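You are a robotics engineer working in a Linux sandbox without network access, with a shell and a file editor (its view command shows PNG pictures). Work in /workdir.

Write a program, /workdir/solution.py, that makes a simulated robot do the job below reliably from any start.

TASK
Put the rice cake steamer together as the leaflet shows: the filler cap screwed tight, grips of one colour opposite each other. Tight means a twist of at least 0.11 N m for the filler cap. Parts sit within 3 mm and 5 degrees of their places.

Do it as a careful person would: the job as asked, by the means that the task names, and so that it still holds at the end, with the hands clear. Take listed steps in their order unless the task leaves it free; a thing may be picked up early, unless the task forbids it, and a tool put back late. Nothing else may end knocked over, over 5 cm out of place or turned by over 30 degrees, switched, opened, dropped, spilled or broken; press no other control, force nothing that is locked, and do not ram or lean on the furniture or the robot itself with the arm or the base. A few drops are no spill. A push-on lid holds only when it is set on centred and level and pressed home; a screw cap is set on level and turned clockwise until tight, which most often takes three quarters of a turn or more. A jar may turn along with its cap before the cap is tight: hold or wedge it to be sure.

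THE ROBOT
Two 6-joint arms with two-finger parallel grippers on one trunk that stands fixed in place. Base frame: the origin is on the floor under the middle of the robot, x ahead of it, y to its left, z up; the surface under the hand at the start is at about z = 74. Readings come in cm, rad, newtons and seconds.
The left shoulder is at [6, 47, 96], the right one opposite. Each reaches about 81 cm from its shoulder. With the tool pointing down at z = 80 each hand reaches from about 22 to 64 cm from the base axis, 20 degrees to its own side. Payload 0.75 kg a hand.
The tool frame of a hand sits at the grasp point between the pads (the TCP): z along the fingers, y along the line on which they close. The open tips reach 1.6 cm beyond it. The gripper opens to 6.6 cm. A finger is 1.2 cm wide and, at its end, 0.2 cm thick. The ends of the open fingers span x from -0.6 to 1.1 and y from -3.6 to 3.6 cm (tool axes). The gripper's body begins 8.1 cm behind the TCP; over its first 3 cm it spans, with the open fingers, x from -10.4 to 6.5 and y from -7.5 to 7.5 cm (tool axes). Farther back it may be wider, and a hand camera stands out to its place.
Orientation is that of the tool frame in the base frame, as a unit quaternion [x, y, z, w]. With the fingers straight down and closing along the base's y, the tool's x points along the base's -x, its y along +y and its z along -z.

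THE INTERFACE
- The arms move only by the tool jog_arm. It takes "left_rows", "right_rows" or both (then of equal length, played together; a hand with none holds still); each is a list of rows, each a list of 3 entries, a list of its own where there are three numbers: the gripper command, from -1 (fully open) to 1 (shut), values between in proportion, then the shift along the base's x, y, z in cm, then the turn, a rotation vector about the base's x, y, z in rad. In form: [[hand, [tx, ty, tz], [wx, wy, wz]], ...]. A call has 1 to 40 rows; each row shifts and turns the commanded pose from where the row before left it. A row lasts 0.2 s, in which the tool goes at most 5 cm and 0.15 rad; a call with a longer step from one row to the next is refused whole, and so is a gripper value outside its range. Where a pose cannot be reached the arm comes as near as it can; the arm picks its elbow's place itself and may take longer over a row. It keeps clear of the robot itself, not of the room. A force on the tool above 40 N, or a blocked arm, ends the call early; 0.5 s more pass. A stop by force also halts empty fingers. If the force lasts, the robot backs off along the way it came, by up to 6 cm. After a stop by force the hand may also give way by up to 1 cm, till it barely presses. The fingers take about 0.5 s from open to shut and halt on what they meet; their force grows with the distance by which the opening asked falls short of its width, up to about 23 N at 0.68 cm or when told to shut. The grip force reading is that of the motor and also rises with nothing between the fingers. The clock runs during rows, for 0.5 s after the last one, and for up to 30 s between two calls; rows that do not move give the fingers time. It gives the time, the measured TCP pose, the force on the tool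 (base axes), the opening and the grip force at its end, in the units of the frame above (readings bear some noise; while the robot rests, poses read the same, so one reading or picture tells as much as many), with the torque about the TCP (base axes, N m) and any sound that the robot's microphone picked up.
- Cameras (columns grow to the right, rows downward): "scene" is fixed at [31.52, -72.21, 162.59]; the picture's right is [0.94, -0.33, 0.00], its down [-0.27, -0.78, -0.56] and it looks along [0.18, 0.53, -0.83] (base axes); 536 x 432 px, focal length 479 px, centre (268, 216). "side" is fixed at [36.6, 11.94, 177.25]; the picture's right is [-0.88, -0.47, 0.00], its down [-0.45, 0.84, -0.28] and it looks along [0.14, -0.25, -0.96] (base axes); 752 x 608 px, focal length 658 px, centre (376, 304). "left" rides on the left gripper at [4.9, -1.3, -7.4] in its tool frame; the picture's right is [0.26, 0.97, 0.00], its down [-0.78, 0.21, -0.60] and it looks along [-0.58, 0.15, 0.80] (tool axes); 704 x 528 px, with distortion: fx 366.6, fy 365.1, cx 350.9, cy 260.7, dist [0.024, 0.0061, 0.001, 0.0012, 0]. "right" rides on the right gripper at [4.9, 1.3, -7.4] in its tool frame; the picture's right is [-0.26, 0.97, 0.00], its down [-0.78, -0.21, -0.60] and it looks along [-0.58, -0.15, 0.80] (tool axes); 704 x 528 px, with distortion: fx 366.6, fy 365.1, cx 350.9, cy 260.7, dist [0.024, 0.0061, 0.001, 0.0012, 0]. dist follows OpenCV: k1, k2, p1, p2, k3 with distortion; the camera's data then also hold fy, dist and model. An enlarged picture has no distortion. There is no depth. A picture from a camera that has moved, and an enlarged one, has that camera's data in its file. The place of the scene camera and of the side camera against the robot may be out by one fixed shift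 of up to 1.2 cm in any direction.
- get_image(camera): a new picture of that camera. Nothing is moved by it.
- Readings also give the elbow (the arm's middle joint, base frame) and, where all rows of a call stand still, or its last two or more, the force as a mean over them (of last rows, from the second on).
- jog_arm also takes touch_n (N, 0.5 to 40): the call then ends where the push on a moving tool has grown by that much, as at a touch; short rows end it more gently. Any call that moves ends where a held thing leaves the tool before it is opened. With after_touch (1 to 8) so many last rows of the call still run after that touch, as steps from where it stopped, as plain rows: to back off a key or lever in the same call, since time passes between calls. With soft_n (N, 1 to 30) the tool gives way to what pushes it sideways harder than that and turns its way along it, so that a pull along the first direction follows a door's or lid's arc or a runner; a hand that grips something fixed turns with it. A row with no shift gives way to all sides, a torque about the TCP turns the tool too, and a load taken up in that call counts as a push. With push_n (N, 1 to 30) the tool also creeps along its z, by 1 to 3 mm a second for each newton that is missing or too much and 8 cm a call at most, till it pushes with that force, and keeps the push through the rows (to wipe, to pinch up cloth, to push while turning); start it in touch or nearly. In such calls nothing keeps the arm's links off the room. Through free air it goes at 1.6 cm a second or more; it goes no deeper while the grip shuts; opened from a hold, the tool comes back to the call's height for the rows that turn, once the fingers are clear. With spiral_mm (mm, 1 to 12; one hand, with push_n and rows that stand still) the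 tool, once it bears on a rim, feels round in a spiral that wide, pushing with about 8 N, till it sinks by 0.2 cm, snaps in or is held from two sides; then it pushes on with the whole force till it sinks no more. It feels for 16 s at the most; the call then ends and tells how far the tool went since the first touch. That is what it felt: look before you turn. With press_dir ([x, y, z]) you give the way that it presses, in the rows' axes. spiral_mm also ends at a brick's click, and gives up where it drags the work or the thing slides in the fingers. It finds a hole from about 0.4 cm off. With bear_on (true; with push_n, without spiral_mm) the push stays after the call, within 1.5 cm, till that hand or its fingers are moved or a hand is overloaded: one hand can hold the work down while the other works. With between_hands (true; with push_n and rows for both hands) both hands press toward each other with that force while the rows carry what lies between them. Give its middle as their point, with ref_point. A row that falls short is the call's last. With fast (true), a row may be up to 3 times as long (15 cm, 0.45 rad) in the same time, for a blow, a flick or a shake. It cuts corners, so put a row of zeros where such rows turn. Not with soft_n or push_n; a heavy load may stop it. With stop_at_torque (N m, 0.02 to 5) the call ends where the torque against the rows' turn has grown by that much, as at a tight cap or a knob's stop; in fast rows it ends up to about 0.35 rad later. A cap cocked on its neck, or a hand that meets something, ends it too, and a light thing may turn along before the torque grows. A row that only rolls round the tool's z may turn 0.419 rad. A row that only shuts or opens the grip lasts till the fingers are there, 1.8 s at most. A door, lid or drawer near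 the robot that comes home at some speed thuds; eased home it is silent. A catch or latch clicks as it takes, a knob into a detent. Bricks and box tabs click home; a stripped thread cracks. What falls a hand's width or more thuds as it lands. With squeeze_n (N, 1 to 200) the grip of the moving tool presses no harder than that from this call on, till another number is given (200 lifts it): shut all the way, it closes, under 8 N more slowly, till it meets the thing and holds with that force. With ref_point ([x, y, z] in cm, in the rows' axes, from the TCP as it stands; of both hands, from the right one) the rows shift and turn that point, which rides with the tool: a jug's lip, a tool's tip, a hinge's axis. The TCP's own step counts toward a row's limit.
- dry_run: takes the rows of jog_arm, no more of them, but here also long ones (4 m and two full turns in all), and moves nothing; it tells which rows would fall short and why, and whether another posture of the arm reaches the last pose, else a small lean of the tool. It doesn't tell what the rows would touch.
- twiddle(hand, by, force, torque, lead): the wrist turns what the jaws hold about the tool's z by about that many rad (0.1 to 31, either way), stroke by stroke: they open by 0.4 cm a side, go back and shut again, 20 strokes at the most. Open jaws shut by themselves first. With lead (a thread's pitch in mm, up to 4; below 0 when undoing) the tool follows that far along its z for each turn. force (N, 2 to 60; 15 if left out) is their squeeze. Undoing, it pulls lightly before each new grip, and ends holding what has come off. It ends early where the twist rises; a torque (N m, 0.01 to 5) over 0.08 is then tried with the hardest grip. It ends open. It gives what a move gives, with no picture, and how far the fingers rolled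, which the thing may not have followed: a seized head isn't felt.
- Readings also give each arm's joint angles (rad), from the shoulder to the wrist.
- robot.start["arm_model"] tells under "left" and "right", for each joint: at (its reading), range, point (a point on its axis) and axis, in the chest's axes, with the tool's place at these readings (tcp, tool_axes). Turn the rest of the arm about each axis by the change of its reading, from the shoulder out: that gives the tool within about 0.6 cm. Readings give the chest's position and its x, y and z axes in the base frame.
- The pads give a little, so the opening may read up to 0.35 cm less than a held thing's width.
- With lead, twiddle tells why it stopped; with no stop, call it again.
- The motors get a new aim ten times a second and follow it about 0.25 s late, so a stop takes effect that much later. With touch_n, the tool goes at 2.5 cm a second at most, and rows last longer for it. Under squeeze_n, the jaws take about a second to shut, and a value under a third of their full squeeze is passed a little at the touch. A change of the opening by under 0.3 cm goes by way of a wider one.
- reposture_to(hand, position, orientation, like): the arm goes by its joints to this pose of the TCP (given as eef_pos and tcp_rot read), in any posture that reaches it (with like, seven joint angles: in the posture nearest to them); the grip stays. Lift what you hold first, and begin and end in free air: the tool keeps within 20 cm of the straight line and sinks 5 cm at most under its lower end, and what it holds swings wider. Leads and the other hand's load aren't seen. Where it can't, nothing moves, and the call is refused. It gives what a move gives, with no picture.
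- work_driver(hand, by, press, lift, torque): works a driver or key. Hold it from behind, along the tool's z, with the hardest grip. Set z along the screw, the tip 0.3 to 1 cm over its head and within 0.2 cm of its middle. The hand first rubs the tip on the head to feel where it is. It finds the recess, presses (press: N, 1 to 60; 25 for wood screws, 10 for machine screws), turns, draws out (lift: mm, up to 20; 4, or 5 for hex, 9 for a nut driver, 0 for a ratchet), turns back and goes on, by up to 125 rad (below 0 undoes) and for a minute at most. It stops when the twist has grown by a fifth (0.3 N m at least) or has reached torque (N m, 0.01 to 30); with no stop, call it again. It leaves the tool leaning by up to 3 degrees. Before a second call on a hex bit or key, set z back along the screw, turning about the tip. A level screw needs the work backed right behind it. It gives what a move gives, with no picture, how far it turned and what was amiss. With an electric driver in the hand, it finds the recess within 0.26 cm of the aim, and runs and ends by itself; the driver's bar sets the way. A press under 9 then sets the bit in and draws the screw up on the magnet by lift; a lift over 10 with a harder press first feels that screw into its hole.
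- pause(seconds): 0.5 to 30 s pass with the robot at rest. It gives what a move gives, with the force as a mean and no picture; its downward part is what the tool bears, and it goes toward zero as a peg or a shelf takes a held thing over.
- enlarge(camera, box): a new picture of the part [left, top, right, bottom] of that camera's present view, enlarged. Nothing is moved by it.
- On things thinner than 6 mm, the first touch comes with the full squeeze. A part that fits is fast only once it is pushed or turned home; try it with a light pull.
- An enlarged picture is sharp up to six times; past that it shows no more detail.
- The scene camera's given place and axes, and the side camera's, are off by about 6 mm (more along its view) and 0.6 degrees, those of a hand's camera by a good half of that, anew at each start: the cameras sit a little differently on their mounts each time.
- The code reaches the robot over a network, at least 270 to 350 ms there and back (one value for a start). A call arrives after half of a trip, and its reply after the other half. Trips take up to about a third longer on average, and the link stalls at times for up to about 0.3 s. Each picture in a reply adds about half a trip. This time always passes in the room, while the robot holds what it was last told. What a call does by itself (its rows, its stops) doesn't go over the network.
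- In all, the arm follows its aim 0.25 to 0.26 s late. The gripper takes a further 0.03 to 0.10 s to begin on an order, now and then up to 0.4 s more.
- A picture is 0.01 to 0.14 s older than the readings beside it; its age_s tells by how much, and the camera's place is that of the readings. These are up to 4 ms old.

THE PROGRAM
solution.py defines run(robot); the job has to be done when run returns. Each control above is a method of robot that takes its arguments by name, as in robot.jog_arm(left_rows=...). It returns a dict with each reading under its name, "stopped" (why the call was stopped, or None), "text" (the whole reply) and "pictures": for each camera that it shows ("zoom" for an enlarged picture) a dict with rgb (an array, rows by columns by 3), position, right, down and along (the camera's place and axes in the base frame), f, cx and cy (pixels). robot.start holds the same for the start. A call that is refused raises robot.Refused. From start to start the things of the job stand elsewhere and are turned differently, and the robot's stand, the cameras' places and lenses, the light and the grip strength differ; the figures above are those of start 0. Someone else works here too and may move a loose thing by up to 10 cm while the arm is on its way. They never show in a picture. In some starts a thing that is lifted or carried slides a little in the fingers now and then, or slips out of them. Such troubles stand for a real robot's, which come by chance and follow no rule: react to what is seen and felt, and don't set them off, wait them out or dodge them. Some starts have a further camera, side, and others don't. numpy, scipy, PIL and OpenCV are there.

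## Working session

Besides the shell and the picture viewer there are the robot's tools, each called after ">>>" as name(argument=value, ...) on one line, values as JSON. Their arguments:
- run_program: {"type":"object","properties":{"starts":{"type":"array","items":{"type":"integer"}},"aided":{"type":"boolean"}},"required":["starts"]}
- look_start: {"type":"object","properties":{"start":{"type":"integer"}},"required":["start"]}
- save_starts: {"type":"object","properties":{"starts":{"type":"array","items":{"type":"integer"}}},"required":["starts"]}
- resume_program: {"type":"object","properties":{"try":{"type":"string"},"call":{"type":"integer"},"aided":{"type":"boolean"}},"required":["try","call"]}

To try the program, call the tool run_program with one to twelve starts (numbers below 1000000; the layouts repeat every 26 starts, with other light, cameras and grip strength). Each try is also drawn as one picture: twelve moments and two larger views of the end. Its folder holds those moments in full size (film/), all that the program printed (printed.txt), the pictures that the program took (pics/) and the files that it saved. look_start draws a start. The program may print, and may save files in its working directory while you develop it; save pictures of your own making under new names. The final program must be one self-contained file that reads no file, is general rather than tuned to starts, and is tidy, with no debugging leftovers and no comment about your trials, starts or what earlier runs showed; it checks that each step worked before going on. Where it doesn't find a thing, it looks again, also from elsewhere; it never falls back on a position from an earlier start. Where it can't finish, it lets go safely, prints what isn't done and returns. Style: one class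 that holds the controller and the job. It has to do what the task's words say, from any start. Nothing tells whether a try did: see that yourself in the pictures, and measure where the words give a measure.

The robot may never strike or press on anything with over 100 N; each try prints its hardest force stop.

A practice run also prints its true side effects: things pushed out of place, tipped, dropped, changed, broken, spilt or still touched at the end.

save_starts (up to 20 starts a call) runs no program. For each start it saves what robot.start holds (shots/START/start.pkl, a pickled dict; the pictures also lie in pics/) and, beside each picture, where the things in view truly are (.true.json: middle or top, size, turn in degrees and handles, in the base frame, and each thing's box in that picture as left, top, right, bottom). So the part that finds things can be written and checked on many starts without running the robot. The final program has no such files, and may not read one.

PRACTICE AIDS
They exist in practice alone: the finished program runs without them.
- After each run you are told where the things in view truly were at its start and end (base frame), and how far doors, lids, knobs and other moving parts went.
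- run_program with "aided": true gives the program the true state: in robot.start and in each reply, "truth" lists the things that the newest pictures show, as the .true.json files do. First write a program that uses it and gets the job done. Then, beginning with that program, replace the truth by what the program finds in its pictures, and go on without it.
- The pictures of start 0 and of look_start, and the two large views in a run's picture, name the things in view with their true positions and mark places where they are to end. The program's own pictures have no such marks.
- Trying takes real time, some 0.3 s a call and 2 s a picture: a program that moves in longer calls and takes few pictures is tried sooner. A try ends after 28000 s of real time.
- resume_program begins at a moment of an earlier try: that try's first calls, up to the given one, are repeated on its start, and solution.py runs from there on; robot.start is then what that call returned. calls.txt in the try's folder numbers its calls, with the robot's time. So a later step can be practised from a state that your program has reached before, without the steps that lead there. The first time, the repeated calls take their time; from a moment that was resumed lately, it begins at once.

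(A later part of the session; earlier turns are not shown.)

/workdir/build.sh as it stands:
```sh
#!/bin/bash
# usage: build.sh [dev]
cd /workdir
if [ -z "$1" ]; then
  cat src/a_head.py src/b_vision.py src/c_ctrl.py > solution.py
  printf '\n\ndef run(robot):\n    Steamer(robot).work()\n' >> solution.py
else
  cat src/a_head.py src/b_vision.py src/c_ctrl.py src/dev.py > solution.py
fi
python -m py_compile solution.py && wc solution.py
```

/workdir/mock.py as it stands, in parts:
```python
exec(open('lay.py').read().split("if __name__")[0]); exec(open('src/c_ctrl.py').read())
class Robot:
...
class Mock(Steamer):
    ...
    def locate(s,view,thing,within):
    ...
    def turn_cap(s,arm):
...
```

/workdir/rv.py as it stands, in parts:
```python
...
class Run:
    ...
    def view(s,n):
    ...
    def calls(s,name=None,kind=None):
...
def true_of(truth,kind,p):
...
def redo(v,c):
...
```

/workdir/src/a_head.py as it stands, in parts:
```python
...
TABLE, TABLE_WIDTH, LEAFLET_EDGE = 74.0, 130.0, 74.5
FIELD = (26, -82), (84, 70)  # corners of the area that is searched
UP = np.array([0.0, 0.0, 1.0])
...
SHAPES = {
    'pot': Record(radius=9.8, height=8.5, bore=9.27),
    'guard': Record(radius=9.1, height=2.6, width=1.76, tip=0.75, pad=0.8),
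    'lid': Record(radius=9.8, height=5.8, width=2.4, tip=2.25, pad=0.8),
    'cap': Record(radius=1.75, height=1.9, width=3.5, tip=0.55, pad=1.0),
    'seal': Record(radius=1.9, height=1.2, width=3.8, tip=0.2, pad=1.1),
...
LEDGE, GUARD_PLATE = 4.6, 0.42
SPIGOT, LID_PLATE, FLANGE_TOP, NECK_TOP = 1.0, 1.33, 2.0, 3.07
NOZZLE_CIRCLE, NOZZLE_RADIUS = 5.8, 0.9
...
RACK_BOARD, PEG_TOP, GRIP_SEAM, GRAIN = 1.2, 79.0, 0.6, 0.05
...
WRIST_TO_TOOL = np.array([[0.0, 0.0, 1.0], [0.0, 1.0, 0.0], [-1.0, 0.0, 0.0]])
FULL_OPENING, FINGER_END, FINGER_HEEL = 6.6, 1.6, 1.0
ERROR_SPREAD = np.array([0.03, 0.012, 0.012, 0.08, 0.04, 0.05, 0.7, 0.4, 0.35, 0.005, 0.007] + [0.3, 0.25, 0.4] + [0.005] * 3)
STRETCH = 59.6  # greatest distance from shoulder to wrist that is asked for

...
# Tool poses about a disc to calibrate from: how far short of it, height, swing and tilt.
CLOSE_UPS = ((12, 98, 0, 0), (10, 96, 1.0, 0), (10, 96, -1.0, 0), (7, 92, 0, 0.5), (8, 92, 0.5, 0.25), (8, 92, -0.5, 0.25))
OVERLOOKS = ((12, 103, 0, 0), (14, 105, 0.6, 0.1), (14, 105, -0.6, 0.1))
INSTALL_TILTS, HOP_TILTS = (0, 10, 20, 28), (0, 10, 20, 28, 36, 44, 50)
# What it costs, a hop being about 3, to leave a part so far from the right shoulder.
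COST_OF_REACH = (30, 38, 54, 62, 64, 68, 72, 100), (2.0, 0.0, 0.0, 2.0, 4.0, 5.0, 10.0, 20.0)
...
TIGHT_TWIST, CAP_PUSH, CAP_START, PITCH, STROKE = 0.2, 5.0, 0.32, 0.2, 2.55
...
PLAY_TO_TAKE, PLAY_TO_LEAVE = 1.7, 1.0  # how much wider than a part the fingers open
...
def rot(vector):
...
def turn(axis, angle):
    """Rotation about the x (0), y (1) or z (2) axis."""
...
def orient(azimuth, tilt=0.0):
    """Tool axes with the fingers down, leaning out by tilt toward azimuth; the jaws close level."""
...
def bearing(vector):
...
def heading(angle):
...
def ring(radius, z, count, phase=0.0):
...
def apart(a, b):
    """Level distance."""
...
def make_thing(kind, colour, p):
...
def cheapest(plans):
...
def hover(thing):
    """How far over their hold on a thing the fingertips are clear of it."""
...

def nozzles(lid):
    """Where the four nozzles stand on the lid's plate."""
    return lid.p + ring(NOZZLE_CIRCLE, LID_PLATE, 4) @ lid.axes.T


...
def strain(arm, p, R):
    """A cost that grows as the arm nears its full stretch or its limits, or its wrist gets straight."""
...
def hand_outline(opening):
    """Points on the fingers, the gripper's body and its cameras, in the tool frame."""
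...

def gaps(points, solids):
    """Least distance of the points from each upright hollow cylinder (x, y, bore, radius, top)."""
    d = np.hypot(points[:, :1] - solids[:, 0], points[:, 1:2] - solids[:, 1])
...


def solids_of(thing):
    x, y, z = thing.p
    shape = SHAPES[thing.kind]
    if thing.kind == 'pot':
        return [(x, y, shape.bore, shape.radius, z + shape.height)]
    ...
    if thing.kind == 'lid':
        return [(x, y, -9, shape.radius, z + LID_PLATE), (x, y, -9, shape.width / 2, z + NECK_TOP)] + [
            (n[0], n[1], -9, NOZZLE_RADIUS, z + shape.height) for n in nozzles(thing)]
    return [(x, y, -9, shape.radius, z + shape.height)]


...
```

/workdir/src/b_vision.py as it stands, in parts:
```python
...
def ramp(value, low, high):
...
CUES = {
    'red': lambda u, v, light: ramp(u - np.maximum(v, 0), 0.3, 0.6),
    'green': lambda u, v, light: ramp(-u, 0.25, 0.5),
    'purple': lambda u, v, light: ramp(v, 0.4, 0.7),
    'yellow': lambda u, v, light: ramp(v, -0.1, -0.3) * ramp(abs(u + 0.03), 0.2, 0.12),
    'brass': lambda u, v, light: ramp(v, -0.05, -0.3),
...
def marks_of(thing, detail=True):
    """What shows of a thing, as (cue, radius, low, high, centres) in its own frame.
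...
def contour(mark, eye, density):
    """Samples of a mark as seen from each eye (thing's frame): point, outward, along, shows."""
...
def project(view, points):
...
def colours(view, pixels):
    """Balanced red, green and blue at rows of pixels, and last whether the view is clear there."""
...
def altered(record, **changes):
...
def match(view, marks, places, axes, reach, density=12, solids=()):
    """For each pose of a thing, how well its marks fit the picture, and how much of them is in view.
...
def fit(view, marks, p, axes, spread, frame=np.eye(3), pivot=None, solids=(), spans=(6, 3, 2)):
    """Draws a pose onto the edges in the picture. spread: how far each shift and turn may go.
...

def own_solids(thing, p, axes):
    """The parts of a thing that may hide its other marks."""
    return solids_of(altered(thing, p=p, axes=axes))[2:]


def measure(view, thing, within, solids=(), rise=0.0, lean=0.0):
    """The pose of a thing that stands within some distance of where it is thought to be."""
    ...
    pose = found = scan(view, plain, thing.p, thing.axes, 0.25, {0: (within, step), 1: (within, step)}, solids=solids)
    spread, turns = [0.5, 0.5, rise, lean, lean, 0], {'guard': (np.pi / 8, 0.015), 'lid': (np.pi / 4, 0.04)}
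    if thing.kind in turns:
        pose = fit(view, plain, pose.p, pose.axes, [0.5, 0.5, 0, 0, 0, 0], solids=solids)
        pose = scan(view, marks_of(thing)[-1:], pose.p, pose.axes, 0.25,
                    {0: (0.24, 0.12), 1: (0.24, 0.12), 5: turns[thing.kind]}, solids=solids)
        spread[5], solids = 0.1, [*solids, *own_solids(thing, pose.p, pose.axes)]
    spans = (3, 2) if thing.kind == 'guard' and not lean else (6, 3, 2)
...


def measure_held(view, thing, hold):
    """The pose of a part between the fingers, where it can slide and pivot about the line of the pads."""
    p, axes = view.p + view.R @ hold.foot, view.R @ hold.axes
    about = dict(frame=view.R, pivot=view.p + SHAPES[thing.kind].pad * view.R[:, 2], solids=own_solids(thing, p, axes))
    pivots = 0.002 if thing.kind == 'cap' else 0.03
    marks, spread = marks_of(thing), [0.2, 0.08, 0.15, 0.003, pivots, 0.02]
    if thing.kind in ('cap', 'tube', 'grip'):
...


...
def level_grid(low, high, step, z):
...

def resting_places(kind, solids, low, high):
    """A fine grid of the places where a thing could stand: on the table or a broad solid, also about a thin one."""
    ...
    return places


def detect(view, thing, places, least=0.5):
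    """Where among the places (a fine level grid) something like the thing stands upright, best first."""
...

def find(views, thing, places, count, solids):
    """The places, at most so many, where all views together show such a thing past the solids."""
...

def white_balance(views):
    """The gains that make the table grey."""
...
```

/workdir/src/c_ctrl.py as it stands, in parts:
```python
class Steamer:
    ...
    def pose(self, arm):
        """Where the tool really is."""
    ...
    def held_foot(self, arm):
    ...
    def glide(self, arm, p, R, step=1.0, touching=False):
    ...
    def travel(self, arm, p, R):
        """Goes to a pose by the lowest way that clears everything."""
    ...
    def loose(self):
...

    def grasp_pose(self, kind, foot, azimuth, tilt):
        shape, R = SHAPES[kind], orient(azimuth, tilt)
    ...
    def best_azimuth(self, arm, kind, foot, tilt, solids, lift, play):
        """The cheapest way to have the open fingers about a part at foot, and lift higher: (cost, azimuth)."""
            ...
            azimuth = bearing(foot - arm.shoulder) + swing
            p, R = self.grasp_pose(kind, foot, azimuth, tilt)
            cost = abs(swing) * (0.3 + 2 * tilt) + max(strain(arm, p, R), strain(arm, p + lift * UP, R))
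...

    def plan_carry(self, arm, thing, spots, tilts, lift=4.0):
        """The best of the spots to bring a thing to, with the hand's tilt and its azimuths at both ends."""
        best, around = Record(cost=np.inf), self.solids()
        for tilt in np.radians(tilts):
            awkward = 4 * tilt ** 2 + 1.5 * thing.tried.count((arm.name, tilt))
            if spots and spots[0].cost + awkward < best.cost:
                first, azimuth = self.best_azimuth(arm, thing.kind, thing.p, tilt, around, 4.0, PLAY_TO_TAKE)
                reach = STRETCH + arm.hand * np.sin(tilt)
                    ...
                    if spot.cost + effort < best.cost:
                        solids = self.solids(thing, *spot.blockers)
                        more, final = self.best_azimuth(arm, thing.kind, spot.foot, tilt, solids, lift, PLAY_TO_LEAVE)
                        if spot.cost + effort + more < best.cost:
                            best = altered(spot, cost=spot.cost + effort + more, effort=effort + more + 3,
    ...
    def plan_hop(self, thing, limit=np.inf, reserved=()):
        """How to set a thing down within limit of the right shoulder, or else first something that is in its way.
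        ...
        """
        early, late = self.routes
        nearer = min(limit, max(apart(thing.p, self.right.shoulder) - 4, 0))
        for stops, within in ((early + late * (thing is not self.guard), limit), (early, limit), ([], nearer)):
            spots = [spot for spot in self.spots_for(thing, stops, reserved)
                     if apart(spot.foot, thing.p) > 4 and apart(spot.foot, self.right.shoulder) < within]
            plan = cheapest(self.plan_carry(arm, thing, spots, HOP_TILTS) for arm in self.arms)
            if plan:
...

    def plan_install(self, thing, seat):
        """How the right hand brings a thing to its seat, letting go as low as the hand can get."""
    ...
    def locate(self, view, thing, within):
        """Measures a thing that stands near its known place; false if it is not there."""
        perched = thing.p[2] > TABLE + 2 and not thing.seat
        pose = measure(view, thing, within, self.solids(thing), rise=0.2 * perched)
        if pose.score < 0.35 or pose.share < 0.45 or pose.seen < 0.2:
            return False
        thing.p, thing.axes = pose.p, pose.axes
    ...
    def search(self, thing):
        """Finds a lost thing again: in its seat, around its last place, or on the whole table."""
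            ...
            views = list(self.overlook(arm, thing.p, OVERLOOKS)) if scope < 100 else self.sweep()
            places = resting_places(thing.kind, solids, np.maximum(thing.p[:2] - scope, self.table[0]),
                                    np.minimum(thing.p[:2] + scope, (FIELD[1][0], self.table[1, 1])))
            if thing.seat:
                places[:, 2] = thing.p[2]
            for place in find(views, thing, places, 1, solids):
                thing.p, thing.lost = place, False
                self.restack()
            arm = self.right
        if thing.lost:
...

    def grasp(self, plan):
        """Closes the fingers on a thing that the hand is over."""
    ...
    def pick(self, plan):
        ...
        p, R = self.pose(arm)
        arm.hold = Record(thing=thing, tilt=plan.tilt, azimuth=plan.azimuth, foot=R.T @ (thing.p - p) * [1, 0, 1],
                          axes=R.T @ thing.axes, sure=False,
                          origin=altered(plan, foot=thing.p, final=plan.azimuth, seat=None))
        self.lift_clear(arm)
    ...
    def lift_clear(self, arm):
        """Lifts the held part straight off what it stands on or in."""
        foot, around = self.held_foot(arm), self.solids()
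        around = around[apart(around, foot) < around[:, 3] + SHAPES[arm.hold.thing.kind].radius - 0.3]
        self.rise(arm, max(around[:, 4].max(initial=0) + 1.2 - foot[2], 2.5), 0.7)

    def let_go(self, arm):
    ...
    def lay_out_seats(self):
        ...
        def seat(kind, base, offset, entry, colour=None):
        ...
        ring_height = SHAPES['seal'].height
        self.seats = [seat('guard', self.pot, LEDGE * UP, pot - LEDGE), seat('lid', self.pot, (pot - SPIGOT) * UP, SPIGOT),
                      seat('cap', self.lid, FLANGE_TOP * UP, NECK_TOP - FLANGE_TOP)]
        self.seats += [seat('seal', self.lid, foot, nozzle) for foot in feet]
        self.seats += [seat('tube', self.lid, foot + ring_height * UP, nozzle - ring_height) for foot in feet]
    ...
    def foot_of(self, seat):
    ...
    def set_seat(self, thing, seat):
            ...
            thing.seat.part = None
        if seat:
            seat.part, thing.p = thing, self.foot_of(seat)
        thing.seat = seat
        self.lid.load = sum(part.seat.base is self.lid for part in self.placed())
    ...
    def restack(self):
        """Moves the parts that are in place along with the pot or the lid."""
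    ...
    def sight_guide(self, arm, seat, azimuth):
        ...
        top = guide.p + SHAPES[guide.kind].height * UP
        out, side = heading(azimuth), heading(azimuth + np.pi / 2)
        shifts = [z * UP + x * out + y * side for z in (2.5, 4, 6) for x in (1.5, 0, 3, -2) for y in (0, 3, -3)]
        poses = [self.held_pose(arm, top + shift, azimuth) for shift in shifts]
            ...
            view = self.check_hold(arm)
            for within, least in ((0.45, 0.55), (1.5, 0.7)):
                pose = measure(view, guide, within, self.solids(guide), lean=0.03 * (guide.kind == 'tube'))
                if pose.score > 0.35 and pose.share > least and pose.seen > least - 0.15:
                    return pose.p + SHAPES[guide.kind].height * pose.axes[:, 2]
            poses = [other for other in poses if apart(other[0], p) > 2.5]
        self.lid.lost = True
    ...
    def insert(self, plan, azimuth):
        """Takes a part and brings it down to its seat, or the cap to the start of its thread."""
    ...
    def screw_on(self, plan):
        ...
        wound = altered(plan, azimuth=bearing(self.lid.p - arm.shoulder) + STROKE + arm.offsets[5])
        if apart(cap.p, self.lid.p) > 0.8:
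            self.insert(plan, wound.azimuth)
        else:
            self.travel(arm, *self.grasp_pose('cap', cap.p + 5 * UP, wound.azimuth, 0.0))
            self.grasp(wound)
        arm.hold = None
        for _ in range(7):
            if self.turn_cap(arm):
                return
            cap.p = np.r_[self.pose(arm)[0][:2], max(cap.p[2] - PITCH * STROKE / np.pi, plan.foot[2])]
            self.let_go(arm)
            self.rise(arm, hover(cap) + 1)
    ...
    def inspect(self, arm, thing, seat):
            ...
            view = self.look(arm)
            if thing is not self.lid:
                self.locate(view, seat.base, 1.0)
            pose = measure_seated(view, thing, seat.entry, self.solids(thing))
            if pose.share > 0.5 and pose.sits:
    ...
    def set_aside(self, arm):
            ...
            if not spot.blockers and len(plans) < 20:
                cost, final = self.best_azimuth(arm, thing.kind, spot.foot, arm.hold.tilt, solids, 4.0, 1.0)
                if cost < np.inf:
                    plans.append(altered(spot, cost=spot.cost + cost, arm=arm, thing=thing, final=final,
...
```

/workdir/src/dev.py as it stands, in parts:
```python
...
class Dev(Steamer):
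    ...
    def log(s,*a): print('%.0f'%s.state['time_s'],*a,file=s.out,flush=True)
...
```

```bash
cd /workdir && cat > st.py <<'E'
import re,sys,glob,numpy as np,collections
rows=collections.defaultdict(list)
for f in sorted(sum((glob.glob(f'runs/{a}*/log.txt') for a in sys.argv[1:]),[])):
    for l in open(f):
        m=re.search(r'#(\d+) (\w+) (\w+) (\w+) \(.*?\) chg \((.*?)\) err \((.*?)\) lean (\S+)/(\S+) sh (\S+) n (\d+)(?: sc (\S+) seen (\S+))?',l)
        if m:
            e=np.array(m[6].split(),float)
            rows[m[2],m[3],m[4]].append((float(m[9]),int(m[10]),float(m[11] or 9),float(m[12] or 9),np.hypot(*e[:2]),f.split('/')[1][4:]+'#'+m[1]))
for k,v in sorted(rows.items(),key=lambda kv:(kv[0][2],kv[0][0])):
    g=[r for r in v if not r[4]>1.0]
    if not g: continue
    a=np.array([r[:5] for r in g]); lo=sorted(g)[:3]
    print('%-28s n=%3d/%3d sh %s sc %s seen %s'%(' '.join(k),len(g),len(v),*[np.round(np.percentile(a[:,i],[0,5,50]),2) for i in (0,2,3)]),' '.join(r[5][5:] for r in lo if r[0]<.62))
E
python st.py 018
```

```text
held pick cap                n= 16/ 16 sh [0.74 0.74 0.79] sc [9. 9. 9.] seen [9. 9. 9.] 
held sight_guide cap         n= 13/ 13 sh [0.74 0.76 0.79] sc [9. 9. 9.] seen [9. 9. 9.] 
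held enter cap               n= 11/ 11 sh [0.62 0.64 0.69] sc [9. 9. 9.] seen [9. 9. 9.] 
held put_down cap            n=  6/  6 sh [0.72 0.72 0.76] sc [9. 9. 9.] seen [9. 9. 9.] 
seated inspect cap           n= 10/ 16 sh [0.72 0.76 0.94] sc [9. 9. 9.] seen [9. 9. 9.] 
see confirm cap              n= 70/ 73 sh [0.   0.35 0.97] sc [0.4  0.68 1.  ] seen [0.77 1.   1.  ] 111#123 111#115 111#127
see put_down cap             n=  4/  4 sh [0.77 0.8  0.98] sc [1. 1. 1.] seen [1. 1. 1.] 
held pick grip               n= 87/ 87 sh [0.7  0.72 0.85] sc [9. 9. 9.] seen [9. 9. 9.] 
held put_down grip           n= 48/ 48 sh [0.73 0.74 0.86] sc [9. 9. 9.] seen [9. 9. 9.] 
held sight_guide grip        n= 69/ 69 sh [0.69 0.74 0.81] sc [9. 9. 9.] seen [9. 9. 9.] 
held enter grip              n= 78/ 78 sh [0.72 0.76 0.85] sc [9. 9. 9.] seen [9. 9. 9.] 
seated inspect grip          n= 41/ 41 sh [0.41 0.51 0.77] sc [9. 9. 9.] seen [9. 9. 9.] 102#189 108#220 112#182
see confirm grip             n=175/176 sh [0.52 0.73 0.89] sc [0.84 0.91 0.98] seen [0.48 0.81 1.  ] 104#227
see put_down grip            n= 48/ 48 sh [0.75 0.76 0.92] sc [0.74 0.9  0.98] seen [0.55 0.77 1.  ] 
held pick guard              n= 16/ 16 sh [0.59 0.8  0.94] sc [9. 9. 9.] seen [9. 9. 9.] 112#44
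held enter guard             n= 33/ 33 sh [0.91 0.92 0.95] sc [9. 9. 9.] seen [9. 9. 9.] 
held put_down guard          n=  4/  4 sh [0.65 0.69 0.94] sc [9. 9. 9.] seen [9. 9. 9.] 
seated inspect guard         n= 11/ 11 sh [0.9  0.9  0.91] sc [0.51 0.52 0.56] seen [0.78 0.8  0.84] 
see confirm guard            n= 32/ 32 sh [0.63 0.78 0.96] sc [0.59 0.73 0.96] seen [0.42 0.59 0.65] 
see put_down guard           n=  4/  4 sh [0.72 0.73 0.82] sc [0.93 0.93 0.95] seen [0.56 0.57 0.68] 
held pick lid                n= 23/ 23 sh [0.27 0.39 0.74] sc [9. 9. 9.] seen [9. 9. 9.] 111#58 105#63 111#64
held put_down lid            n= 12/ 12 sh [0.6  0.62 0.79] sc [9. 9. 9.] seen [9. 9. 9.] 105#64
held enter lid               n= 33/ 33 sh [0.51 0.56 0.84] sc [9. 9. 9.] seen [9. 9. 9.] 111#65 111#67 111#66
seated inspect lid           n= 11/ 11 sh [0.74 0.75 0.83] sc [0.57 0.6  0.76] seen [0.82 0.82 0.85] 
see confirm lid              n= 48/ 48 sh [0.53 0.6  0.8 ] sc [0.45 0.6  0.76] seen [0.47 0.62 0.7 ] 106#58 112#84 107#58
see put_down lid             n= 12/ 12 sh [0.59 0.67 0.88] sc [0.57 0.65 0.8 ] seen [0.18 0.24 0.6 ] 112#81
see inspect lid              n=149/149 sh [0.36 0.5  0.81] sc [0.19 0.4  0.79] seen [0.23 0.39 0.65] 108#193 101#112 104#131
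see sight_guide neck         n= 11/ 15 sh [1. 1. 1.] sc [0.87 0.9  1.  ] seen [1. 1. 1.] 
see sight_guide nozzle       n= 83/ 83 sh [0.39 1.   1.  ] sc [0.69 0.97 1.  ] seen [0.71 0.86 1.  ] 104#90
see drag pot                 n= 52/ 52 sh [0.64 0.82 0.93] sc [0.62 0.71 0.83] seen [0.77 0.79 0.84] 
see confirm pot              n= 23/ 23 sh [0.64 0.67 0.89] sc [0.55 0.72 0.88] seen [0.55 0.55 0.59] 
see inspect pot              n= 11/ 11 sh [0.61 0.67 0.91] sc [0.66 0.72 0.87] seen [0.67 0.68 0.71] 102#45
held pick seal               n= 64/ 64 sh [0.81 0.94 1.  ] sc [9. 9. 9.] seen [9. 9. 9.] 
held put_down seal           n= 24/ 24 sh [0.83 0.93 1.  ] sc [9. 9. 9.] seen [9. 9. 9.] 
held sight_guide seal        n= 40/ 40 sh [0.71 0.77 0.96] sc [9. 9. 9.] seen [9. 9. 9.] 
held enter seal              n= 80/ 80 sh [0.5  0.61 0.84] sc [9. 9. 9.] seen [9. 9. 9.] 101#94 107#116 108#120
seated inspect seal          n= 41/ 41 sh [0.94 0.97 1.  ] sc [9. 9. 9.] seen [9. 9. 9.] 
see confirm seal             n=129/130 sh [0.6  0.67 0.84] sc [0.5  0.66 0.77] seen [0.91 1.   1.  ] 112#123 112#122
see put_down seal            n= 24/ 24 sh [0.59 0.63 0.85] sc [0.69 0.71 0.82] seen [1. 1. 1.] 112#76
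held pick tube               n= 40/ 40 sh [0.52 0.64 0.76] sc [9. 9. 9.] seen [9. 9. 9.] 109#130 107#145
held sight_guide tube        n= 42/ 42 sh [0.54 0.63 0.76] sc [9. 9. 9.] seen [9. 9. 9.] 105#126 104#143
held enter tube              n= 84/ 84 sh [0.54 0.61 0.72] sc [9. 9. 9.] seen [9. 9. 9.] 105#128 104#145 104#152
seated inspect tube          n= 40/ 40 sh [0.61 0.67 0.8 ] sc [9. 9. 9.] seen [9. 9. 9.] 104#131
see confirm tube             n= 80/ 80 sh [0.58 0.67 0.81] sc [0.51 0.61 0.75] seen [0.73 0.8  1.  ] 107#144 105#148
see sight_guide tube         n= 99/ 99 sh [0.39 0.42 0.51] sc [0.49 0.52 0.64] seen [0.5  0.63 1.  ] 104#234 104#234 104#254
```

```bash
cd /workdir && cat > t5.py <<'E'
exec(open('rv.py').read().split("if __name__")[0])
for d in sorted(glob.glob('runs/018*')):
    R=Run(d[5:]); out=[]
    for n,c in R.calls('measure','tube'):
        if c[1]!='sight_guide': continue
        v=R.view(n); pose,S=redo(v,c); m=marks_of(c[2])[1]
        point,o,_,shows=(p[0] for p in contour(m,((v.eye-pose.p)@pose.axes)[None],30))
        for way,lst in ((-1,'i'),):
            col=colours(v,project(v,pose.p+(point+way*.15*o)[shows]@pose.axes.T)[None])[0]; col=col[col[:,3]>.99]
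            L=np.log(col[:,:3]+8); out.append(np.c_[L[:,0]-L[:,1],L[:,2]-L[:,1],col[:,1]])
        if len(out)>3: break
    if out:
        a=np.vstack(out); print(d[-3:],'u',np.percentile(a[:,0],[5,50,95]),'v',np.percentile(a[:,1],[5,50,95]),'g',np.percentile(a[:,2],[5,50,95]),v.arm.balance)
E
python t5.py
```

```text
101 u [-0.1   0.02  0.1 ] v [-0.34 -0.25 -0.1 ] g [126.25 195.49 228.35] [0.81 0.99 1.25]
102 u [0.01 0.05 0.09] v [-0.35 -0.25 -0.15] g [ 60.04 167.67 207.57] [0.84 0.98 1.23]
103 u [0.01 0.03 0.1 ] v [-0.37 -0.23 -0.13] g [ 84.81 127.9  172.27] [0.85 0.98 1.2 ]
104 u [0.01 0.03 0.11] v [-0.29 -0.21 -0.14] g [101.89 151.14 198.27] [0.89 0.98 1.14]
105 u [0.01 0.06 0.12] v [-0.55 -0.32 -0.21] g [ 86.   134.21 189.53] [0.86 0.98 1.19]
106 u [0.02 0.05 0.14] v [-0.56 -0.28 -0.18] g [ 69.84 136.96 186.15] [0.86 0.98 1.18]
107 u [0.02 0.04 0.1 ] v [-0.46 -0.26 -0.18] g [101.21 167.42 215.31] [0.88 0.97 1.17]
108 u [0.01 0.03 0.1 ] v [-0.41 -0.23 -0.15] g [ 56.22 134.2  179.2 ] [0.83 0.97 1.25]
109 u [0.01 0.04 0.18] v [-0.42 -0.22 -0.15] g [ 77.17 138.72 202.64] [0.89 0.99 1.13]
112 u [-0.04  0.04  0.09] v [-0.39 -0.24 -0.18] g [ 96.03 153.39 208.72] [0.79 0.98 1.29]
```

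```bash
cd /workdir && cat > t6.py <<'E'
exec(open('rv.py').read().split("if __name__")[0])
import collections
var={'old':CUES['yellow'],
 'a':lambda u,v,l: ramp(v,-0.05,-0.22)*ramp(abs(u),0.22,0.13),
 'b':lambda u,v,l: ramp(v,-0.02,-0.2)*ramp(abs(u),0.22,0.13),
 'c':lambda u,v,l: ramp(v,-0.07,-0.22)*ramp(abs(u+.01),0.2,0.12)}
res=collections.defaultdict(list)
for d in sorted(glob.glob('runs/018*')):
    R=Run(d[5:]); cnt=collections.Counter()
    for n,c in R.calls(None,'tube'):
        key=c[0][7:]+' '+c[1]; cnt[key]+=1
        if cnt[key]>4 or c[1] in('refine',): continue
        v=R.view(n); c[2].seat=c[2].seat or None
        for k,f in var.items():
            CUES['yellow']=f; pose,S=redo(v,c); mid=pose.p+(pose.axes[:,2]-UP)*6; t,_=true_of(v.truth,'tube',mid)
            res[key,k].append((pose.share,getattr(pose,'score',9),*(mid-t)))
for k,v in sorted(res.items()):
    a=np.array(v); print(k,len(a),'sh',np.percentile(a[:,0],[0,10,50]),'sc',np.percentile(a[:,1],[0,10,50]),'sd',np.nanstd(a[:,2:],0))
E
time python t6.py
```

```text
(' confirm', 'a') 40 sh [0.7  0.77 0.88] sc [0.67 0.72 0.84] sd [0.14 0.2  0.  ]
(' confirm', 'b') 40 sh [0.69 0.76 0.88] sc [0.65 0.7  0.83] sd [0.14 0.2  0.  ]
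(' confirm', 'c') 40 sh [0.68 0.74 0.85] sc [0.64 0.69 0.83] sd [0.15 0.2  0.  ]
(' confirm', 'old') 40 sh [0.66 0.71 0.82] sc [0.61 0.64 0.78] sd [0.15 0.2  0.  ]
(' sight_guide', 'a') 40 sh [0.57 0.61 0.75] sc [0.59 0.64 0.8 ] sd [0.17 0.21 0.  ]
(' sight_guide', 'b') 40 sh [0.61 0.62 0.74] sc [0.6  0.66 0.8 ] sd [0.17 0.21 0.  ]
(' sight_guide', 'c') 40 sh [0.53 0.61 0.76] sc [0.58 0.63 0.81] sd [0.17 0.21 0.  ]
(' sight_guide', 'old') 40 sh [0.47 0.51 0.73] sc [0.49 0.53 0.75] sd [0.17 0.21 0.  ]
('_held enter', 'a') 40 sh [0.55 0.66 0.74] sc [9. 9. 9.] sd [0.13 0.19 0.09]
('_held enter', 'b') 40 sh [0.54 0.66 0.73] sc [9. 9. 9.] sd [0.13 0.19 0.09]
('_held enter', 'c') 40 sh [0.55 0.66 0.74] sc [9. 9. 9.] sd [0.13 0.19 0.09]
('_held enter', 'old') 40 sh [0.54 0.63 0.71] sc [9. 9. 9.] sd [0.13 0.19 0.09]
('_held pick', 'a') 40 sh [0.66 0.72 0.8 ] sc [9. 9. 9.] sd [0.13 0.19 0.07]
('_held pick', 'b') 40 sh [0.62 0.73 0.8 ] sc [9. 9. 9.] sd [0.13 0.19 0.07]
('_held pick', 'c') 40 sh [0.61 0.73 0.79] sc [9. 9. 9.] sd [0.13 0.19 0.07]
('_held pick', 'old') 40 sh [0.52 0.66 0.76] sc [9. 9. 9.] sd [0.13 0.19 0.08]
('_held sight_guide', 'a') 40 sh [0.58 0.68 0.78] sc [9. 9. 9.] sd [0.14 0.18 0.07]
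('_held sight_guide', 'b') 40 sh [0.59 0.66 0.77] sc [9. 9. 9.] sd [0.14 0.18 0.07]
('_held sight_guide', 'c') 40 sh [0.56 0.68 0.78] sc [9. 9. 9.] sd [0.14 0.18 0.07]
('_held sight_guide', 'old') 40 sh [0.54 0.65 0.75] sc [9. 9. 9.] sd [0.14 0.19 0.07]
('_seated inspect', 'a') 40 sh [0.58 0.68 0.76] sc [9. 9. 9.] sd [0.14 0.21 0.08]
('_seated inspect', 'b') 40 sh [0.59 0.68 0.75] sc [9. 9. 9.] sd [0.14 0.21 0.08]
('_seated inspect', 'c') 40 sh [0.58 0.71 0.78] sc [9. 9. 9.] sd [0.14 0.21 0.08]
('_seated inspect', 'old') 40 sh [0.61 0.71 0.8 ] sc [9. 9. 9.] sd [0.13 0.21 0.07]
real	0m44.271s
user	0m44.037s
sys	0m0.232s
```

```bash
cd /workdir && cp -r src src_old7 && cat > p1.py <<'E'
import re
def sub(path, old, new, count=1):
    s=open(path).read()
    assert s.count(old)>=1, (path, old)
    assert count!=1 or s.count(old)==1, (path, old, s.count(old))
    open(path,'w').write(s.replace(old,new))
A,B,C='src/a_head.py','src/b_vision.py','src/c_ctrl.py'
# ---- head
sub(A,"""ERROR_SPREAD = np.array([0.03, 0.012, 0.012, 0.08, 0.04, 0.05, 0.7, 0.4, 0.35, 0.005, 0.007] + [0.3, 0.25, 0.4] + [0.005] * 3)
""","""# How far off an arm may be: joint zeros, its base's shift and lean, its camera's shift and turn.
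ERROR_SPREAD = np.r_[0.03, 0.012, 0.012, 0.08, 0.04, 0.05, 0.7, 0.4, 0.35, 0.005, 0.007, 0.3, 0.25, 0.4, [0.005] * 3]
""")
sub(A,"""CLOSE_UPS = ((12, 98, 0, 0), (10, 96, 1.0, 0), (10, 96, -1.0, 0), (7, 92, 0, 0.5), (8, 92, 0.5, 0.25), (8, 92, -0.5, 0.25))
""","""CLOSE_UPS = ((12, 98, 0, 0), (10, 96, 1.0, 0), (10, 96, -1.0, 0),
             (7, 92, 0, 0.5), (8, 92, 0.5, 0.25), (8, 92, -0.5, 0.25))
""")
sub(A,"""INSTALL_TILTS, HOP_TILTS = (0, 10, 20, 28), (0, 10, 20, 28, 36, 44, 50)
""","""# The hand's tilts against a part's axis, in degrees. A hop moves a part to another place on the table.
INSTALL_TILTS, HOP_TILTS = (0, 10, 20, 28), (0, 10, 20, 28, 36, 44, 50)
RIGHTING_TILTS = HOP_TILTS + (-10, -20, -28, -38, -44, -50)
""")
sub(A,"FULL_OPENING, FINGER_END, FINGER_HEEL = 6.6, 1.6, 1.0","FULL_OPENING, FINGER_END, FINGER_HEEL, LYING_PAD = 6.6, 1.6, 1.0, 1.0")
sub(A,'''def nozzles(lid):
    """Where the four nozzles stand on the lid's plate."""
    return lid.p + ring(NOZZLE_CIRCLE, LID_PLATE, 4) @ lid.axes.T
''','''def lean_of(thing):
    return np.arccos(np.clip(thing.axes[2, 2], -1, 1))


def fallen(thing):
    return lean_of(thing) > 0.1


def lying(thing):
    return lean_of(thing) > 1.0


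def turn_over(thing):
    """Takes a thing's other end for its foot."""
    thing.p, thing.axes = thing.p + SHAPES[thing.kind].height * thing.axes[:, 2], thing.axes * [1, -1, -1]
''')
sub(A,'''def solids_of(thing):
    x, y, z = thing.p
    shape = SHAPES[thing.kind]
''','''def nozzles_of(thing):
    """A lid's nozzles as upright cylinders; other things have none."""
    tops = thing.p + ring(NOZZLE_CIRCLE, SHAPES['lid'].height, 4) @ thing.axes.T
    return [(x, y, -9, NOZZLE_RADIUS, z) for x, y, z in tops if thing.kind == 'lid']


def solids_of(thing):
    x, y, z = thing.p
    shape = SHAPES[thing.kind]
    if fallen(thing):
        ends = thing.p + np.vstack([ring(shape.radius, height, 12) for height in (0, shape.height)]) @ thing.axes.T
        return [(*ends.mean(0)[:2], -9, apart(ends, ends.mean(0)).max(), ends[:, 2].max())]
''')
sub(A,'''        return [(x, y, -9, shape.radius, z + LID_PLATE), (x, y, -9, shape.width / 2, z + NECK_TOP)] + [
            (n[0], n[1], -9, NOZZLE_RADIUS, z + shape.height) for n in nozzles(thing)]
''','''        return [(x, y, -9, shape.radius, z + LID_PLATE), (x, y, -9, shape.width / 2, z + NECK_TOP), *nozzles_of(thing)]
''')
sub(A,'''def gaps(points, solids):''','''def grasp_pose(kind, foot, azimuth, tilt, axis=UP):
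    """The tool pose that holds a part, tilted against the part's axis."""
    shape, lean = SHAPES[kind], np.arctan2(-axis @ heading(azimuth), axis[2])
    R = orient(azimuth, tilt + lean)
    height = shape.tip + (FINGER_END - shape.pad) * np.cos(tilt) + FINGER_HEEL * abs(np.sin(tilt))
    return foot + height * axis - (LYING_PAD if abs(lean) > 1 else shape.pad) * R[:, 2], R


def gaps(points, solids):''')
# ---- vision
sub(B,"'yellow': lambda u, v, light: ramp(v, -0.1, -0.3) * ramp(abs(u + 0.03), 0.2, 0.12),","'yellow': lambda u, v, light: ramp(v, -0.05, -0.22) * ramp(abs(u), 0.22, 0.13),")
sub(B,'''def own_solids(thing, p, axes):
    """The parts of a thing that may hide its other marks."""
    return solids_of(altered(thing, p=p, axes=axes))[2:]


''','')
sub(B,"""    spread, turns = [0.5, 0.5, rise, lean, lean, 0], {'guard': (np.pi / 8, 0.015), 'lid': (np.pi / 4, 0.04)}
""","""    spread = [0.5, 0.5, rise, lean, lean, 0.15 * lying(thing)]
    turns = {'guard': (np.pi / 8, 0.015), 'lid': (np.pi / 4, 0.04)}
""")
sub(B,"""{0: (0.24, 0.12), 1: (0.24, 0.12), 5: turns[thing.kind]}, solids=solids)
        spread[5], solids = 0.1, [*solids, *own_solids(thing, pose.p, pose.axes)]""","""{0: (0.24, 0.12), 1: (0.24, 0.12), 5: turns[thing.kind]}, pose.axes, solids=solids)
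        spread[5], solids = 0.1, [*solids, *nozzles_of(altered(thing, p=pose.p, axes=pose.axes))]""")
sub(B,"""    about = dict(frame=view.R, pivot=view.p + SHAPES[thing.kind].pad * view.R[:, 2], solids=own_solids(thing, p, axes))
""","""    about = dict(frame=view.R, pivot=view.p + SHAPES[thing.kind].pad * view.R[:, 2],
                 solids=nozzles_of(altered(thing, p=p, axes=axes)))
""")
sub(B,'''def measure_held(view, thing, hold):''','''def freedom(thing):
    """How unsure a thing's height and lean are: not at all in its seat or flat on the table or the rack."""
    level = thing.p[2] < TABLE + 0.3 + RACK_BOARD * (thing.kind == 'tube') and lean_of(thing) < 0.02
    if thing.seat or level or lying(thing):
        return 0.0, 0.0
    return (0.4, 0.05) if SHAPES[thing.kind].radius > 5 or fallen(thing) else (0.2, 0.0)


def measure_held(view, thing, hold):''')
s=open(B).read()
a=s.index('def resting_places'); b=s.index('def detect')
s=s[:a]+'''def resting_places(thing, solids, low, high):
    """A grid of the places where a thing could rest. A disc may lie at any height.

    A small part lies on the table or on a broad solid, also about a thin one.
    """
    radius = SHAPES[thing.kind].radius
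    if radius > 5:
        heights = [thing.p[2]] if thing.seat or thing.kind == 'pot' else TABLE + np.arange(0, 9, 2.8)
        return np.vstack([level_grid(low, high, 1.2, z) for z in heights])
    places = level_grid(low, high, 0.6, TABLE)
    for solid in sorted(solids, key=lambda solid: solid[4]):
        distance, (bore, outer, top) = apart(places, solid), solid[2:]
        if bore < 0 and radius < outer - 1:
            places[distance < outer - radius + 0.6, 2] = top
        inner = 0.5 if outer < radius - 0.3 else bore + 0.6 - radius
        places = places[(places[:, 2] > top - 0.3) | (distance < inner) | (distance > outer + radius - 0.6)]
    return places


def attitudes(thing):
    """The ways in which a thing may stand, lean or lie."""
    shape = SHAPES[thing.kind]
    if thing.seat or thing.kind == 'pot':
        return [thing.axes]
    leans = (np.pi / 2,) if shape.height > shape.radius else (0.17, 0.35, 0.52, 0.7)
    return [np.eye(3)] + [rot(axis) for lean in leans for axis in ring(lean, 0, int(6 + 18 * np.sin(lean)))]


'''+s[b:]
a=s.index('def find('); b=s.index('def white_balance')
s=s[:a]+'''def agreement(views, thing, places, axes, solids, reach=0.3):
    """How well all views together show a thing at each of the places, past the solids."""
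    total, weights = np.zeros((2, len(places)))
    for view in views:
        score, seen = match(view, marks_of(thing, False), places, axes, reach, solids=solids)
        weight = ramp(seen, 0.3, 0.9) * np.minimum(30 / norm(places - view.eye, axis=1), 1) ** 2
        total, weights = total + score * weight, weights + weight
    return total / (weights + 0.15)


def find(views, thing, places, count, solids):
    """The places, at most so many, where the views show such a thing standing."""
    places = np.array([f.p for view in views for f in detect(view, thing, places[apart(places, view.eye) < 62], 0.4)])
    if not len(places):
        return []
    score, found = agreement(views, thing, places, np.eye(3), solids), []
    while score.max() > 0.38 and len(found) < count:
        found.append(places[score.argmax()])
        score[apart(places, found[-1]) < 1.7 * SHAPES[thing.kind].radius] = 0
    return found


def guesses(views, thing, places, solids):
    """Rough poses, upright or not, in which the views seem to show a thing over one of the places; best first."""
    shape, marks, found = SHAPES[thing.kind], marks_of(thing, False), []
    reach = 1.0 if shape.radius > 5 else 0.55
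    for view in views:
        near = places[(colours(view, project(view, places[:, None]))[:, 0, 3] > 0.5) & (apart(places, view.eye) < 55)]
        for axes in attitudes(thing) if len(near) else ():
            feet = near + shape.radius * norm(axes[:2, 2]) * UP - shape.height / 2 * axes[:, 2] * [1, 1, 0]
            score, seen = match(view, marks, feet, axes, reach, 5)
            score *= ramp(seen, 0.2, 0.7)
            for _ in range(3):
                found.append(altered(thing, p=feet[score.argmax()], axes=axes))
                score[apart(feet, found[-1].p) < 2] = 0
    if not found:
        return []
    score = agreement(views, thing, np.array([f.p for f in found]), np.array([f.axes for f in found]), solids, reach)
    kept = []
    for k in np.argsort(-score)[:300]:
        if score[k] > 0.25 and sum(apart(found[k].p, other.p) < 3 for other in kept) < 3:
            kept.append(found[k])
    return kept[:12]


def recognise(views, thing, places, solids):
    """The pose, upright or not, in which the views show a thing over one of the places; None if they do not."""
    best = Record(merit=0.25, pose=None)
    for guess in guesses(views, thing, places, solids):
        view = max(views, key=lambda view: agreement([view], guess, guess.p[None], guess.axes, solids, 0.6))
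        rise, lean = freedom(guess)
        rough = fit(view, marks_of(guess, False), guess.p, guess.axes,
                    [0.8, 0.8, 2 * rise, 2 * lean, 2 * lean, 0.2 * lying(guess)], solids=solids, spans=(14, 8, 4))
        pose = measure(view, altered(guess, p=rough.p, axes=rough.axes), 0.3, solids, rise, lean)
        merit = pose.share * agreement(views, guess, pose.p[None], pose.axes, solids)[0] - 0.04 * bool(rise)
        if pose.share > 0.45 and merit > best.merit:
            best = Record(merit=merit, pose=pose)
    return best.pose


'''+s[b:]
open(B,'w').write(s)
# ---- control
s=open(C).read()
a=s.index('    def grasp_pose('); b=s.index('    def plan_carry')
s=s[:a]+'''    def best_azimuth(self, arm, thing, tilt, solids, lift, play):
        """The cheapest way to have the open fingers about a thing, and lift higher: (cost, azimuth)."""
        outline, axis = hand_outline(SHAPES[thing.kind].width + play), thing.axes[:, 2]
        best = np.inf, None
        for swing in np.radians(sorted(range(-108, 109, 12), key=abs)):
            azimuth = bearing(thing.p - arm.shoulder) + swing
            p, R = grasp_pose(thing.kind, thing.p, azimuth, tilt, axis)
            if abs(axis @ R[:, 1]) > 0.11 or p[2] + (outline @ R[2]).min() < TABLE:
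                continue
            cost = abs(swing) * (0.3 + 2 * abs(tilt)) + max(strain(arm, p, R), strain(arm, p + lift * UP, R))
            if cost >= best[0]:
                continue
            room = np.minimum(*(self.room(arm, p + z * UP, R, solids, outline, False) for z in (0, lift)))
            cost += 1.5 * (np.clip(1.6 - room, 0, None) ** 2).sum()
            if room.min() > 0.05 and cost < best[0]:
                best = cost, azimuth
        return best

'''+s[b:]
s=s.replace('self.grasp_pose(','grasp_pose(')
open(C,'w').write(s)
sub(C,'''        best, around = Record(cost=np.inf), self.solids()
''','''        best = Record(cost=np.inf)
        around = np.vstack([self.solids(thing), *(nozzles_of(thing) if fallen(thing) else solids_of(thing))])
''')
sub(C,"self.best_azimuth(arm, thing.kind, thing.p, tilt, around, 4.0, PLAY_TO_TAKE)","self.best_azimuth(arm, thing, tilt, around, 4.0, PLAY_TO_TAKE)")
sub(C,'''                        solids = self.solids(thing, *spot.blockers)
                        more, final = self.best_azimuth(arm, thing.kind, spot.foot, tilt, solids, lift, PLAY_TO_LEAVE)
''','''                        solids, there = self.solids(thing, *spot.blockers), make_thing(thing.kind, None, spot.foot)
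                        more, final = self.best_azimuth(arm, there, tilt, solids, lift, PLAY_TO_LEAVE)
''')
sub(C,'''        nearer = min(limit, max(apart(thing.p, self.right.shoulder) - 4, 0))
''','''        nearer = min(limit, max(apart(thing.p, self.right.shoulder) - 4, 58 * fallen(thing)))
        tilts = RIGHTING_TILTS if fallen(thing) else HOP_TILTS
''')
sub(C,"self.plan_carry(arm, thing, spots, HOP_TILTS)","self.plan_carry(arm, thing, spots, tilts)")
sub(C,'''    def plan_install(self, thing, seat):''','''    def plan_righting(self, thing):
        """The hop that stands a fallen thing up again; one that lies, on the end that is easier."""
        plan = self.plan_hop(thing)
        if lying(thing):
            turn_over(thing)
            other = self.plan_hop(thing)
            if cheapest([plan, other]) is other:
                return other
            turn_over(thing)
        return plan

    def plan_install(self, thing, seat):''')
sub(C,'''        early, late = self.routes
        route = early or (late if self.guard.seat else [])
''','''        for plan in filter(None, (self.plan_righting(thing) for thing in self.loose() if fallen(thing))):
            return plan
        early, late = self.routes
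        route = early or (late if self.guard.seat else [])
''')
sub(C,'''        perched = thing.p[2] > TABLE + 2 and not thing.seat
        pose = measure(view, thing, within, self.solids(thing), rise=0.2 * perched)
        if pose.score < 0.35 or pose.share < 0.45 or pose.seen < 0.2:
''','''        pose = measure(view, thing, within, self.solids(thing), *freedom(thing))
        if pose.share < (0.45 if pose.score > 0.35 else 0.7) or pose.seen < 0.2:
''')
sub(C,'''            places = resting_places(thing.kind, solids, np.maximum(thing.p[:2] - scope, self.table[0]),
                                    np.minimum(thing.p[:2] + scope, (FIELD[1][0], self.table[1, 1])))
            if thing.seat:
                places[:, 2] = thing.p[2]
            for place in find(views, thing, places, 1, solids):
                thing.p, thing.lost = place, False
                self.restack()
''','''            places = resting_places(thing, solids, np.maximum(thing.p[:2] - scope, self.table[0]),
                                    np.minimum(thing.p[:2] + scope, (FIELD[1][0], self.table[1, 1])))
            pose = recognise(views, thing, places, solids)
            if pose:
                thing.p, thing.axes, thing.lost = pose.p, pose.axes, False
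                self.restack()
''')
sub(C,'''    def grasp(self, plan):''','''    def over(self, plan, height):
        """The tool pose so high over the plan's grasp."""
        return grasp_pose(plan.thing.kind, plan.thing.p + height * UP, plan.azimuth, plan.tilt, plan.thing.axes[:, 2])

    def grasp(self, plan):''')
sub(C,"self.glide(arm, *grasp_pose(thing.kind, thing.p + hover(thing) * UP, plan.azimuth, plan.tilt), 1.2)","self.glide(arm, *self.over(plan, hover(thing)), 1.2)")
sub(C,"        p, R = grasp_pose(thing.kind, thing.p, plan.azimuth, plan.tilt)\n","        p, R = self.over(plan, 0.0)\n")
sub(C,"p, R = grasp_pose(thing.kind, start + (hover(thing) + 3) * UP, plan.azimuth, plan.tilt)","p, R = self.over(plan, hover(thing) + 3)")
sub(C,'''        arm.hold = Record(thing=thing, tilt=plan.tilt, azimuth=plan.azimuth, foot=R.T @ (thing.p - p) * [1, 0, 1],
                          axes=R.T @ thing.axes, sure=False,
''','''        axes = R.T @ thing.axes
        squared = rot(np.cross(axes[:, 2], axes[:, 2] * [1, 0, 1]))  # the jaws line the part up
        arm.hold = Record(thing=thing, tilt=plan.tilt, azimuth=plan.azimuth, foot=R.T @ (thing.p - p) * [1, 0, 1],
                          axes=squared @ axes, sure=False,
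''')
sub(C,'''        """Lifts the held part straight off what it stands on or in."""
        foot, around = self.held_foot(arm), self.solids()
        around = around[apart(around, foot) < around[:, 3] + SHAPES[arm.hold.thing.kind].radius - 0.3]
        self.rise(arm, max(around[:, 4].max(initial=0) + 1.2 - foot[2], 2.5), 0.7)
''','''        """Lifts the held part straight off what it stands on or in; one that lies, so that it can be stood up."""
        foot, around, shape = self.held_foot(arm), self.solids(), SHAPES[arm.hold.thing.kind]
        around = around[apart(around, foot) < around[:, 3] + shape.radius - 0.3]
        swing = shape.tip * lying(altered(arm.hold, axes=self.pose(arm)[1] @ arm.hold.axes))
        self.rise(arm, max(around[:, 4].max(initial=0) + 1.2 - foot[2], 2.5) + swing, 0.7)
''')
sub(C,'''        self.seats = [seat('guard', self.pot, LEDGE * UP, pot - LEDGE), seat('lid', self.pot, (pot - SPIGOT) * UP, SPIGOT),
''','''        self.seats = [seat('guard', self.pot, LEDGE * UP, pot - LEDGE),
                      seat('lid', self.pot, (pot - SPIGOT) * UP, SPIGOT),
''')
sub(C,'''            for within, least in ((0.45, 0.55), (1.5, 0.7)):
                pose = measure(view, guide, within, self.solids(guide), lean=0.03 * (guide.kind == 'tube'))
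                if pose.score > 0.35 and pose.share > least and pose.seen > least - 0.15:
                    return pose.p + SHAPES[guide.kind].height * pose.axes[:, 2]
''','''            for within, more in ((0.45, 0.0), (1.5, 0.1)):
                pose = measure(view, guide, within, self.solids(guide), lean=lean)
                if pose.score > 0.35 and pose.share > least + more and pose.seen > 0.4 + more:
                    return pose.p + SHAPES[guide.kind].height * pose.axes[:, 2]
''')
sub(C,'''        out, side = heading(azimuth), heading(azimuth + np.pi / 2)
''','''        lean, least = (0.03, 0.45) if guide.kind == 'tube' else (0.0, 0.6)
        out, side = heading(azimuth), heading(azimuth + np.pi / 2)
''')
sub(C,'''        if apart(cap.p, self.lid.p) > 0.8:
            self.insert(plan, wound.azimuth)
        else:
            self.travel(arm, *grasp_pose('cap', cap.p + 5 * UP, wound.azimuth, 0.0))
''','''        if apart(cap.p, self.lid.p) > 2.5:
            self.insert(plan, wound.azimuth)
        else:
            self.travel(arm, *self.over(wound, 5.0))
''')
sub(C,'''            if self.turn_cap(arm):
                return
            cap.p = np.r_[self.pose(arm)[0][:2], max(cap.p[2] - PITCH * STROKE / np.pi, plan.foot[2])]
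''','''            tight = self.turn_cap(arm)
            self.lid.p = np.r_[self.pose(arm)[0][:2], self.lid.p[2]]  # the pot may slide under the hand
            self.restack()
            if tight:
                return
            cap.p = np.r_[self.lid.p[:2], max(cap.p[2] - PITCH * STROKE / np.pi, plan.foot[2])]
''')
sub(C,'''            if thing is not self.lid:
                self.locate(view, seat.base, 1.0)
''','''            if thing is not self.lid and not self.locate(view, seat.base, 1.0):
                self.locate(view, seat.base, 3.0)
''')
sub(C,'''                cost, final = self.best_azimuth(arm, thing.kind, spot.foot, arm.hold.tilt, solids, 4.0, 1.0)
''','''                there = make_thing(thing.kind, None, spot.foot)
                cost, final = self.best_azimuth(arm, there, arm.hold.tilt, solids, 4.0, PLAY_TO_LEAVE)
''')
sub(C,'''        if seat:
            seat.part, thing.p = thing, self.foot_of(seat)
''','''        if seat:
            seat.part, thing.p, thing.axes = thing, self.foot_of(seat), turn(2, bearing(thing.axes[:, 0]))
''')
E
python p1.py && ./build.sh dev && awk 'length>120{print FILENAME": "FNR": "length}' src/[abc]*.py; grep -n "nozzles(\|own_solids\|grasp_pose\|best_azimuth" mock.py src/*.py | cut -c1-150
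```

```text
 1866 12097 98819 solution.py
src/a_head.py:251:def grasp_pose(kind, foot, azimuth, tilt, axis=UP):
src/c_ctrl.py:214:    def best_azimuth(self, arm, thing, tilt, solids, lift, play):
src/c_ctrl.py:220:            p, R = grasp_pose(thing.kind, thing.p, azimuth, tilt, axis)
src/c_ctrl.py:239:                first, azimuth = self.best_azimuth(arm, thing, tilt, around, 4.0, PLAY_TO_TAKE)
src/c_ctrl.py:245:                        more, final = self.best_azimuth(arm, there, tilt, solids, lift, PLAY_TO_LEAVE)
src/c_ctrl.py:606:        return grasp_pose(plan.thing.kind, plan.thing.p + height * UP, plan.azimuth, plan.tilt, plan.thing.axes[:, 2])
src/c_ctrl.py:734:        p, R = grasp_pose('guard', self.pot.p + 18 * UP, plan.final, plan.tilt)
src/c_ctrl.py:919:                cost, final = self.best_azimuth(arm, there, arm.hold.tilt, solids, 4.0, PLAY_TO_LEAVE)
```

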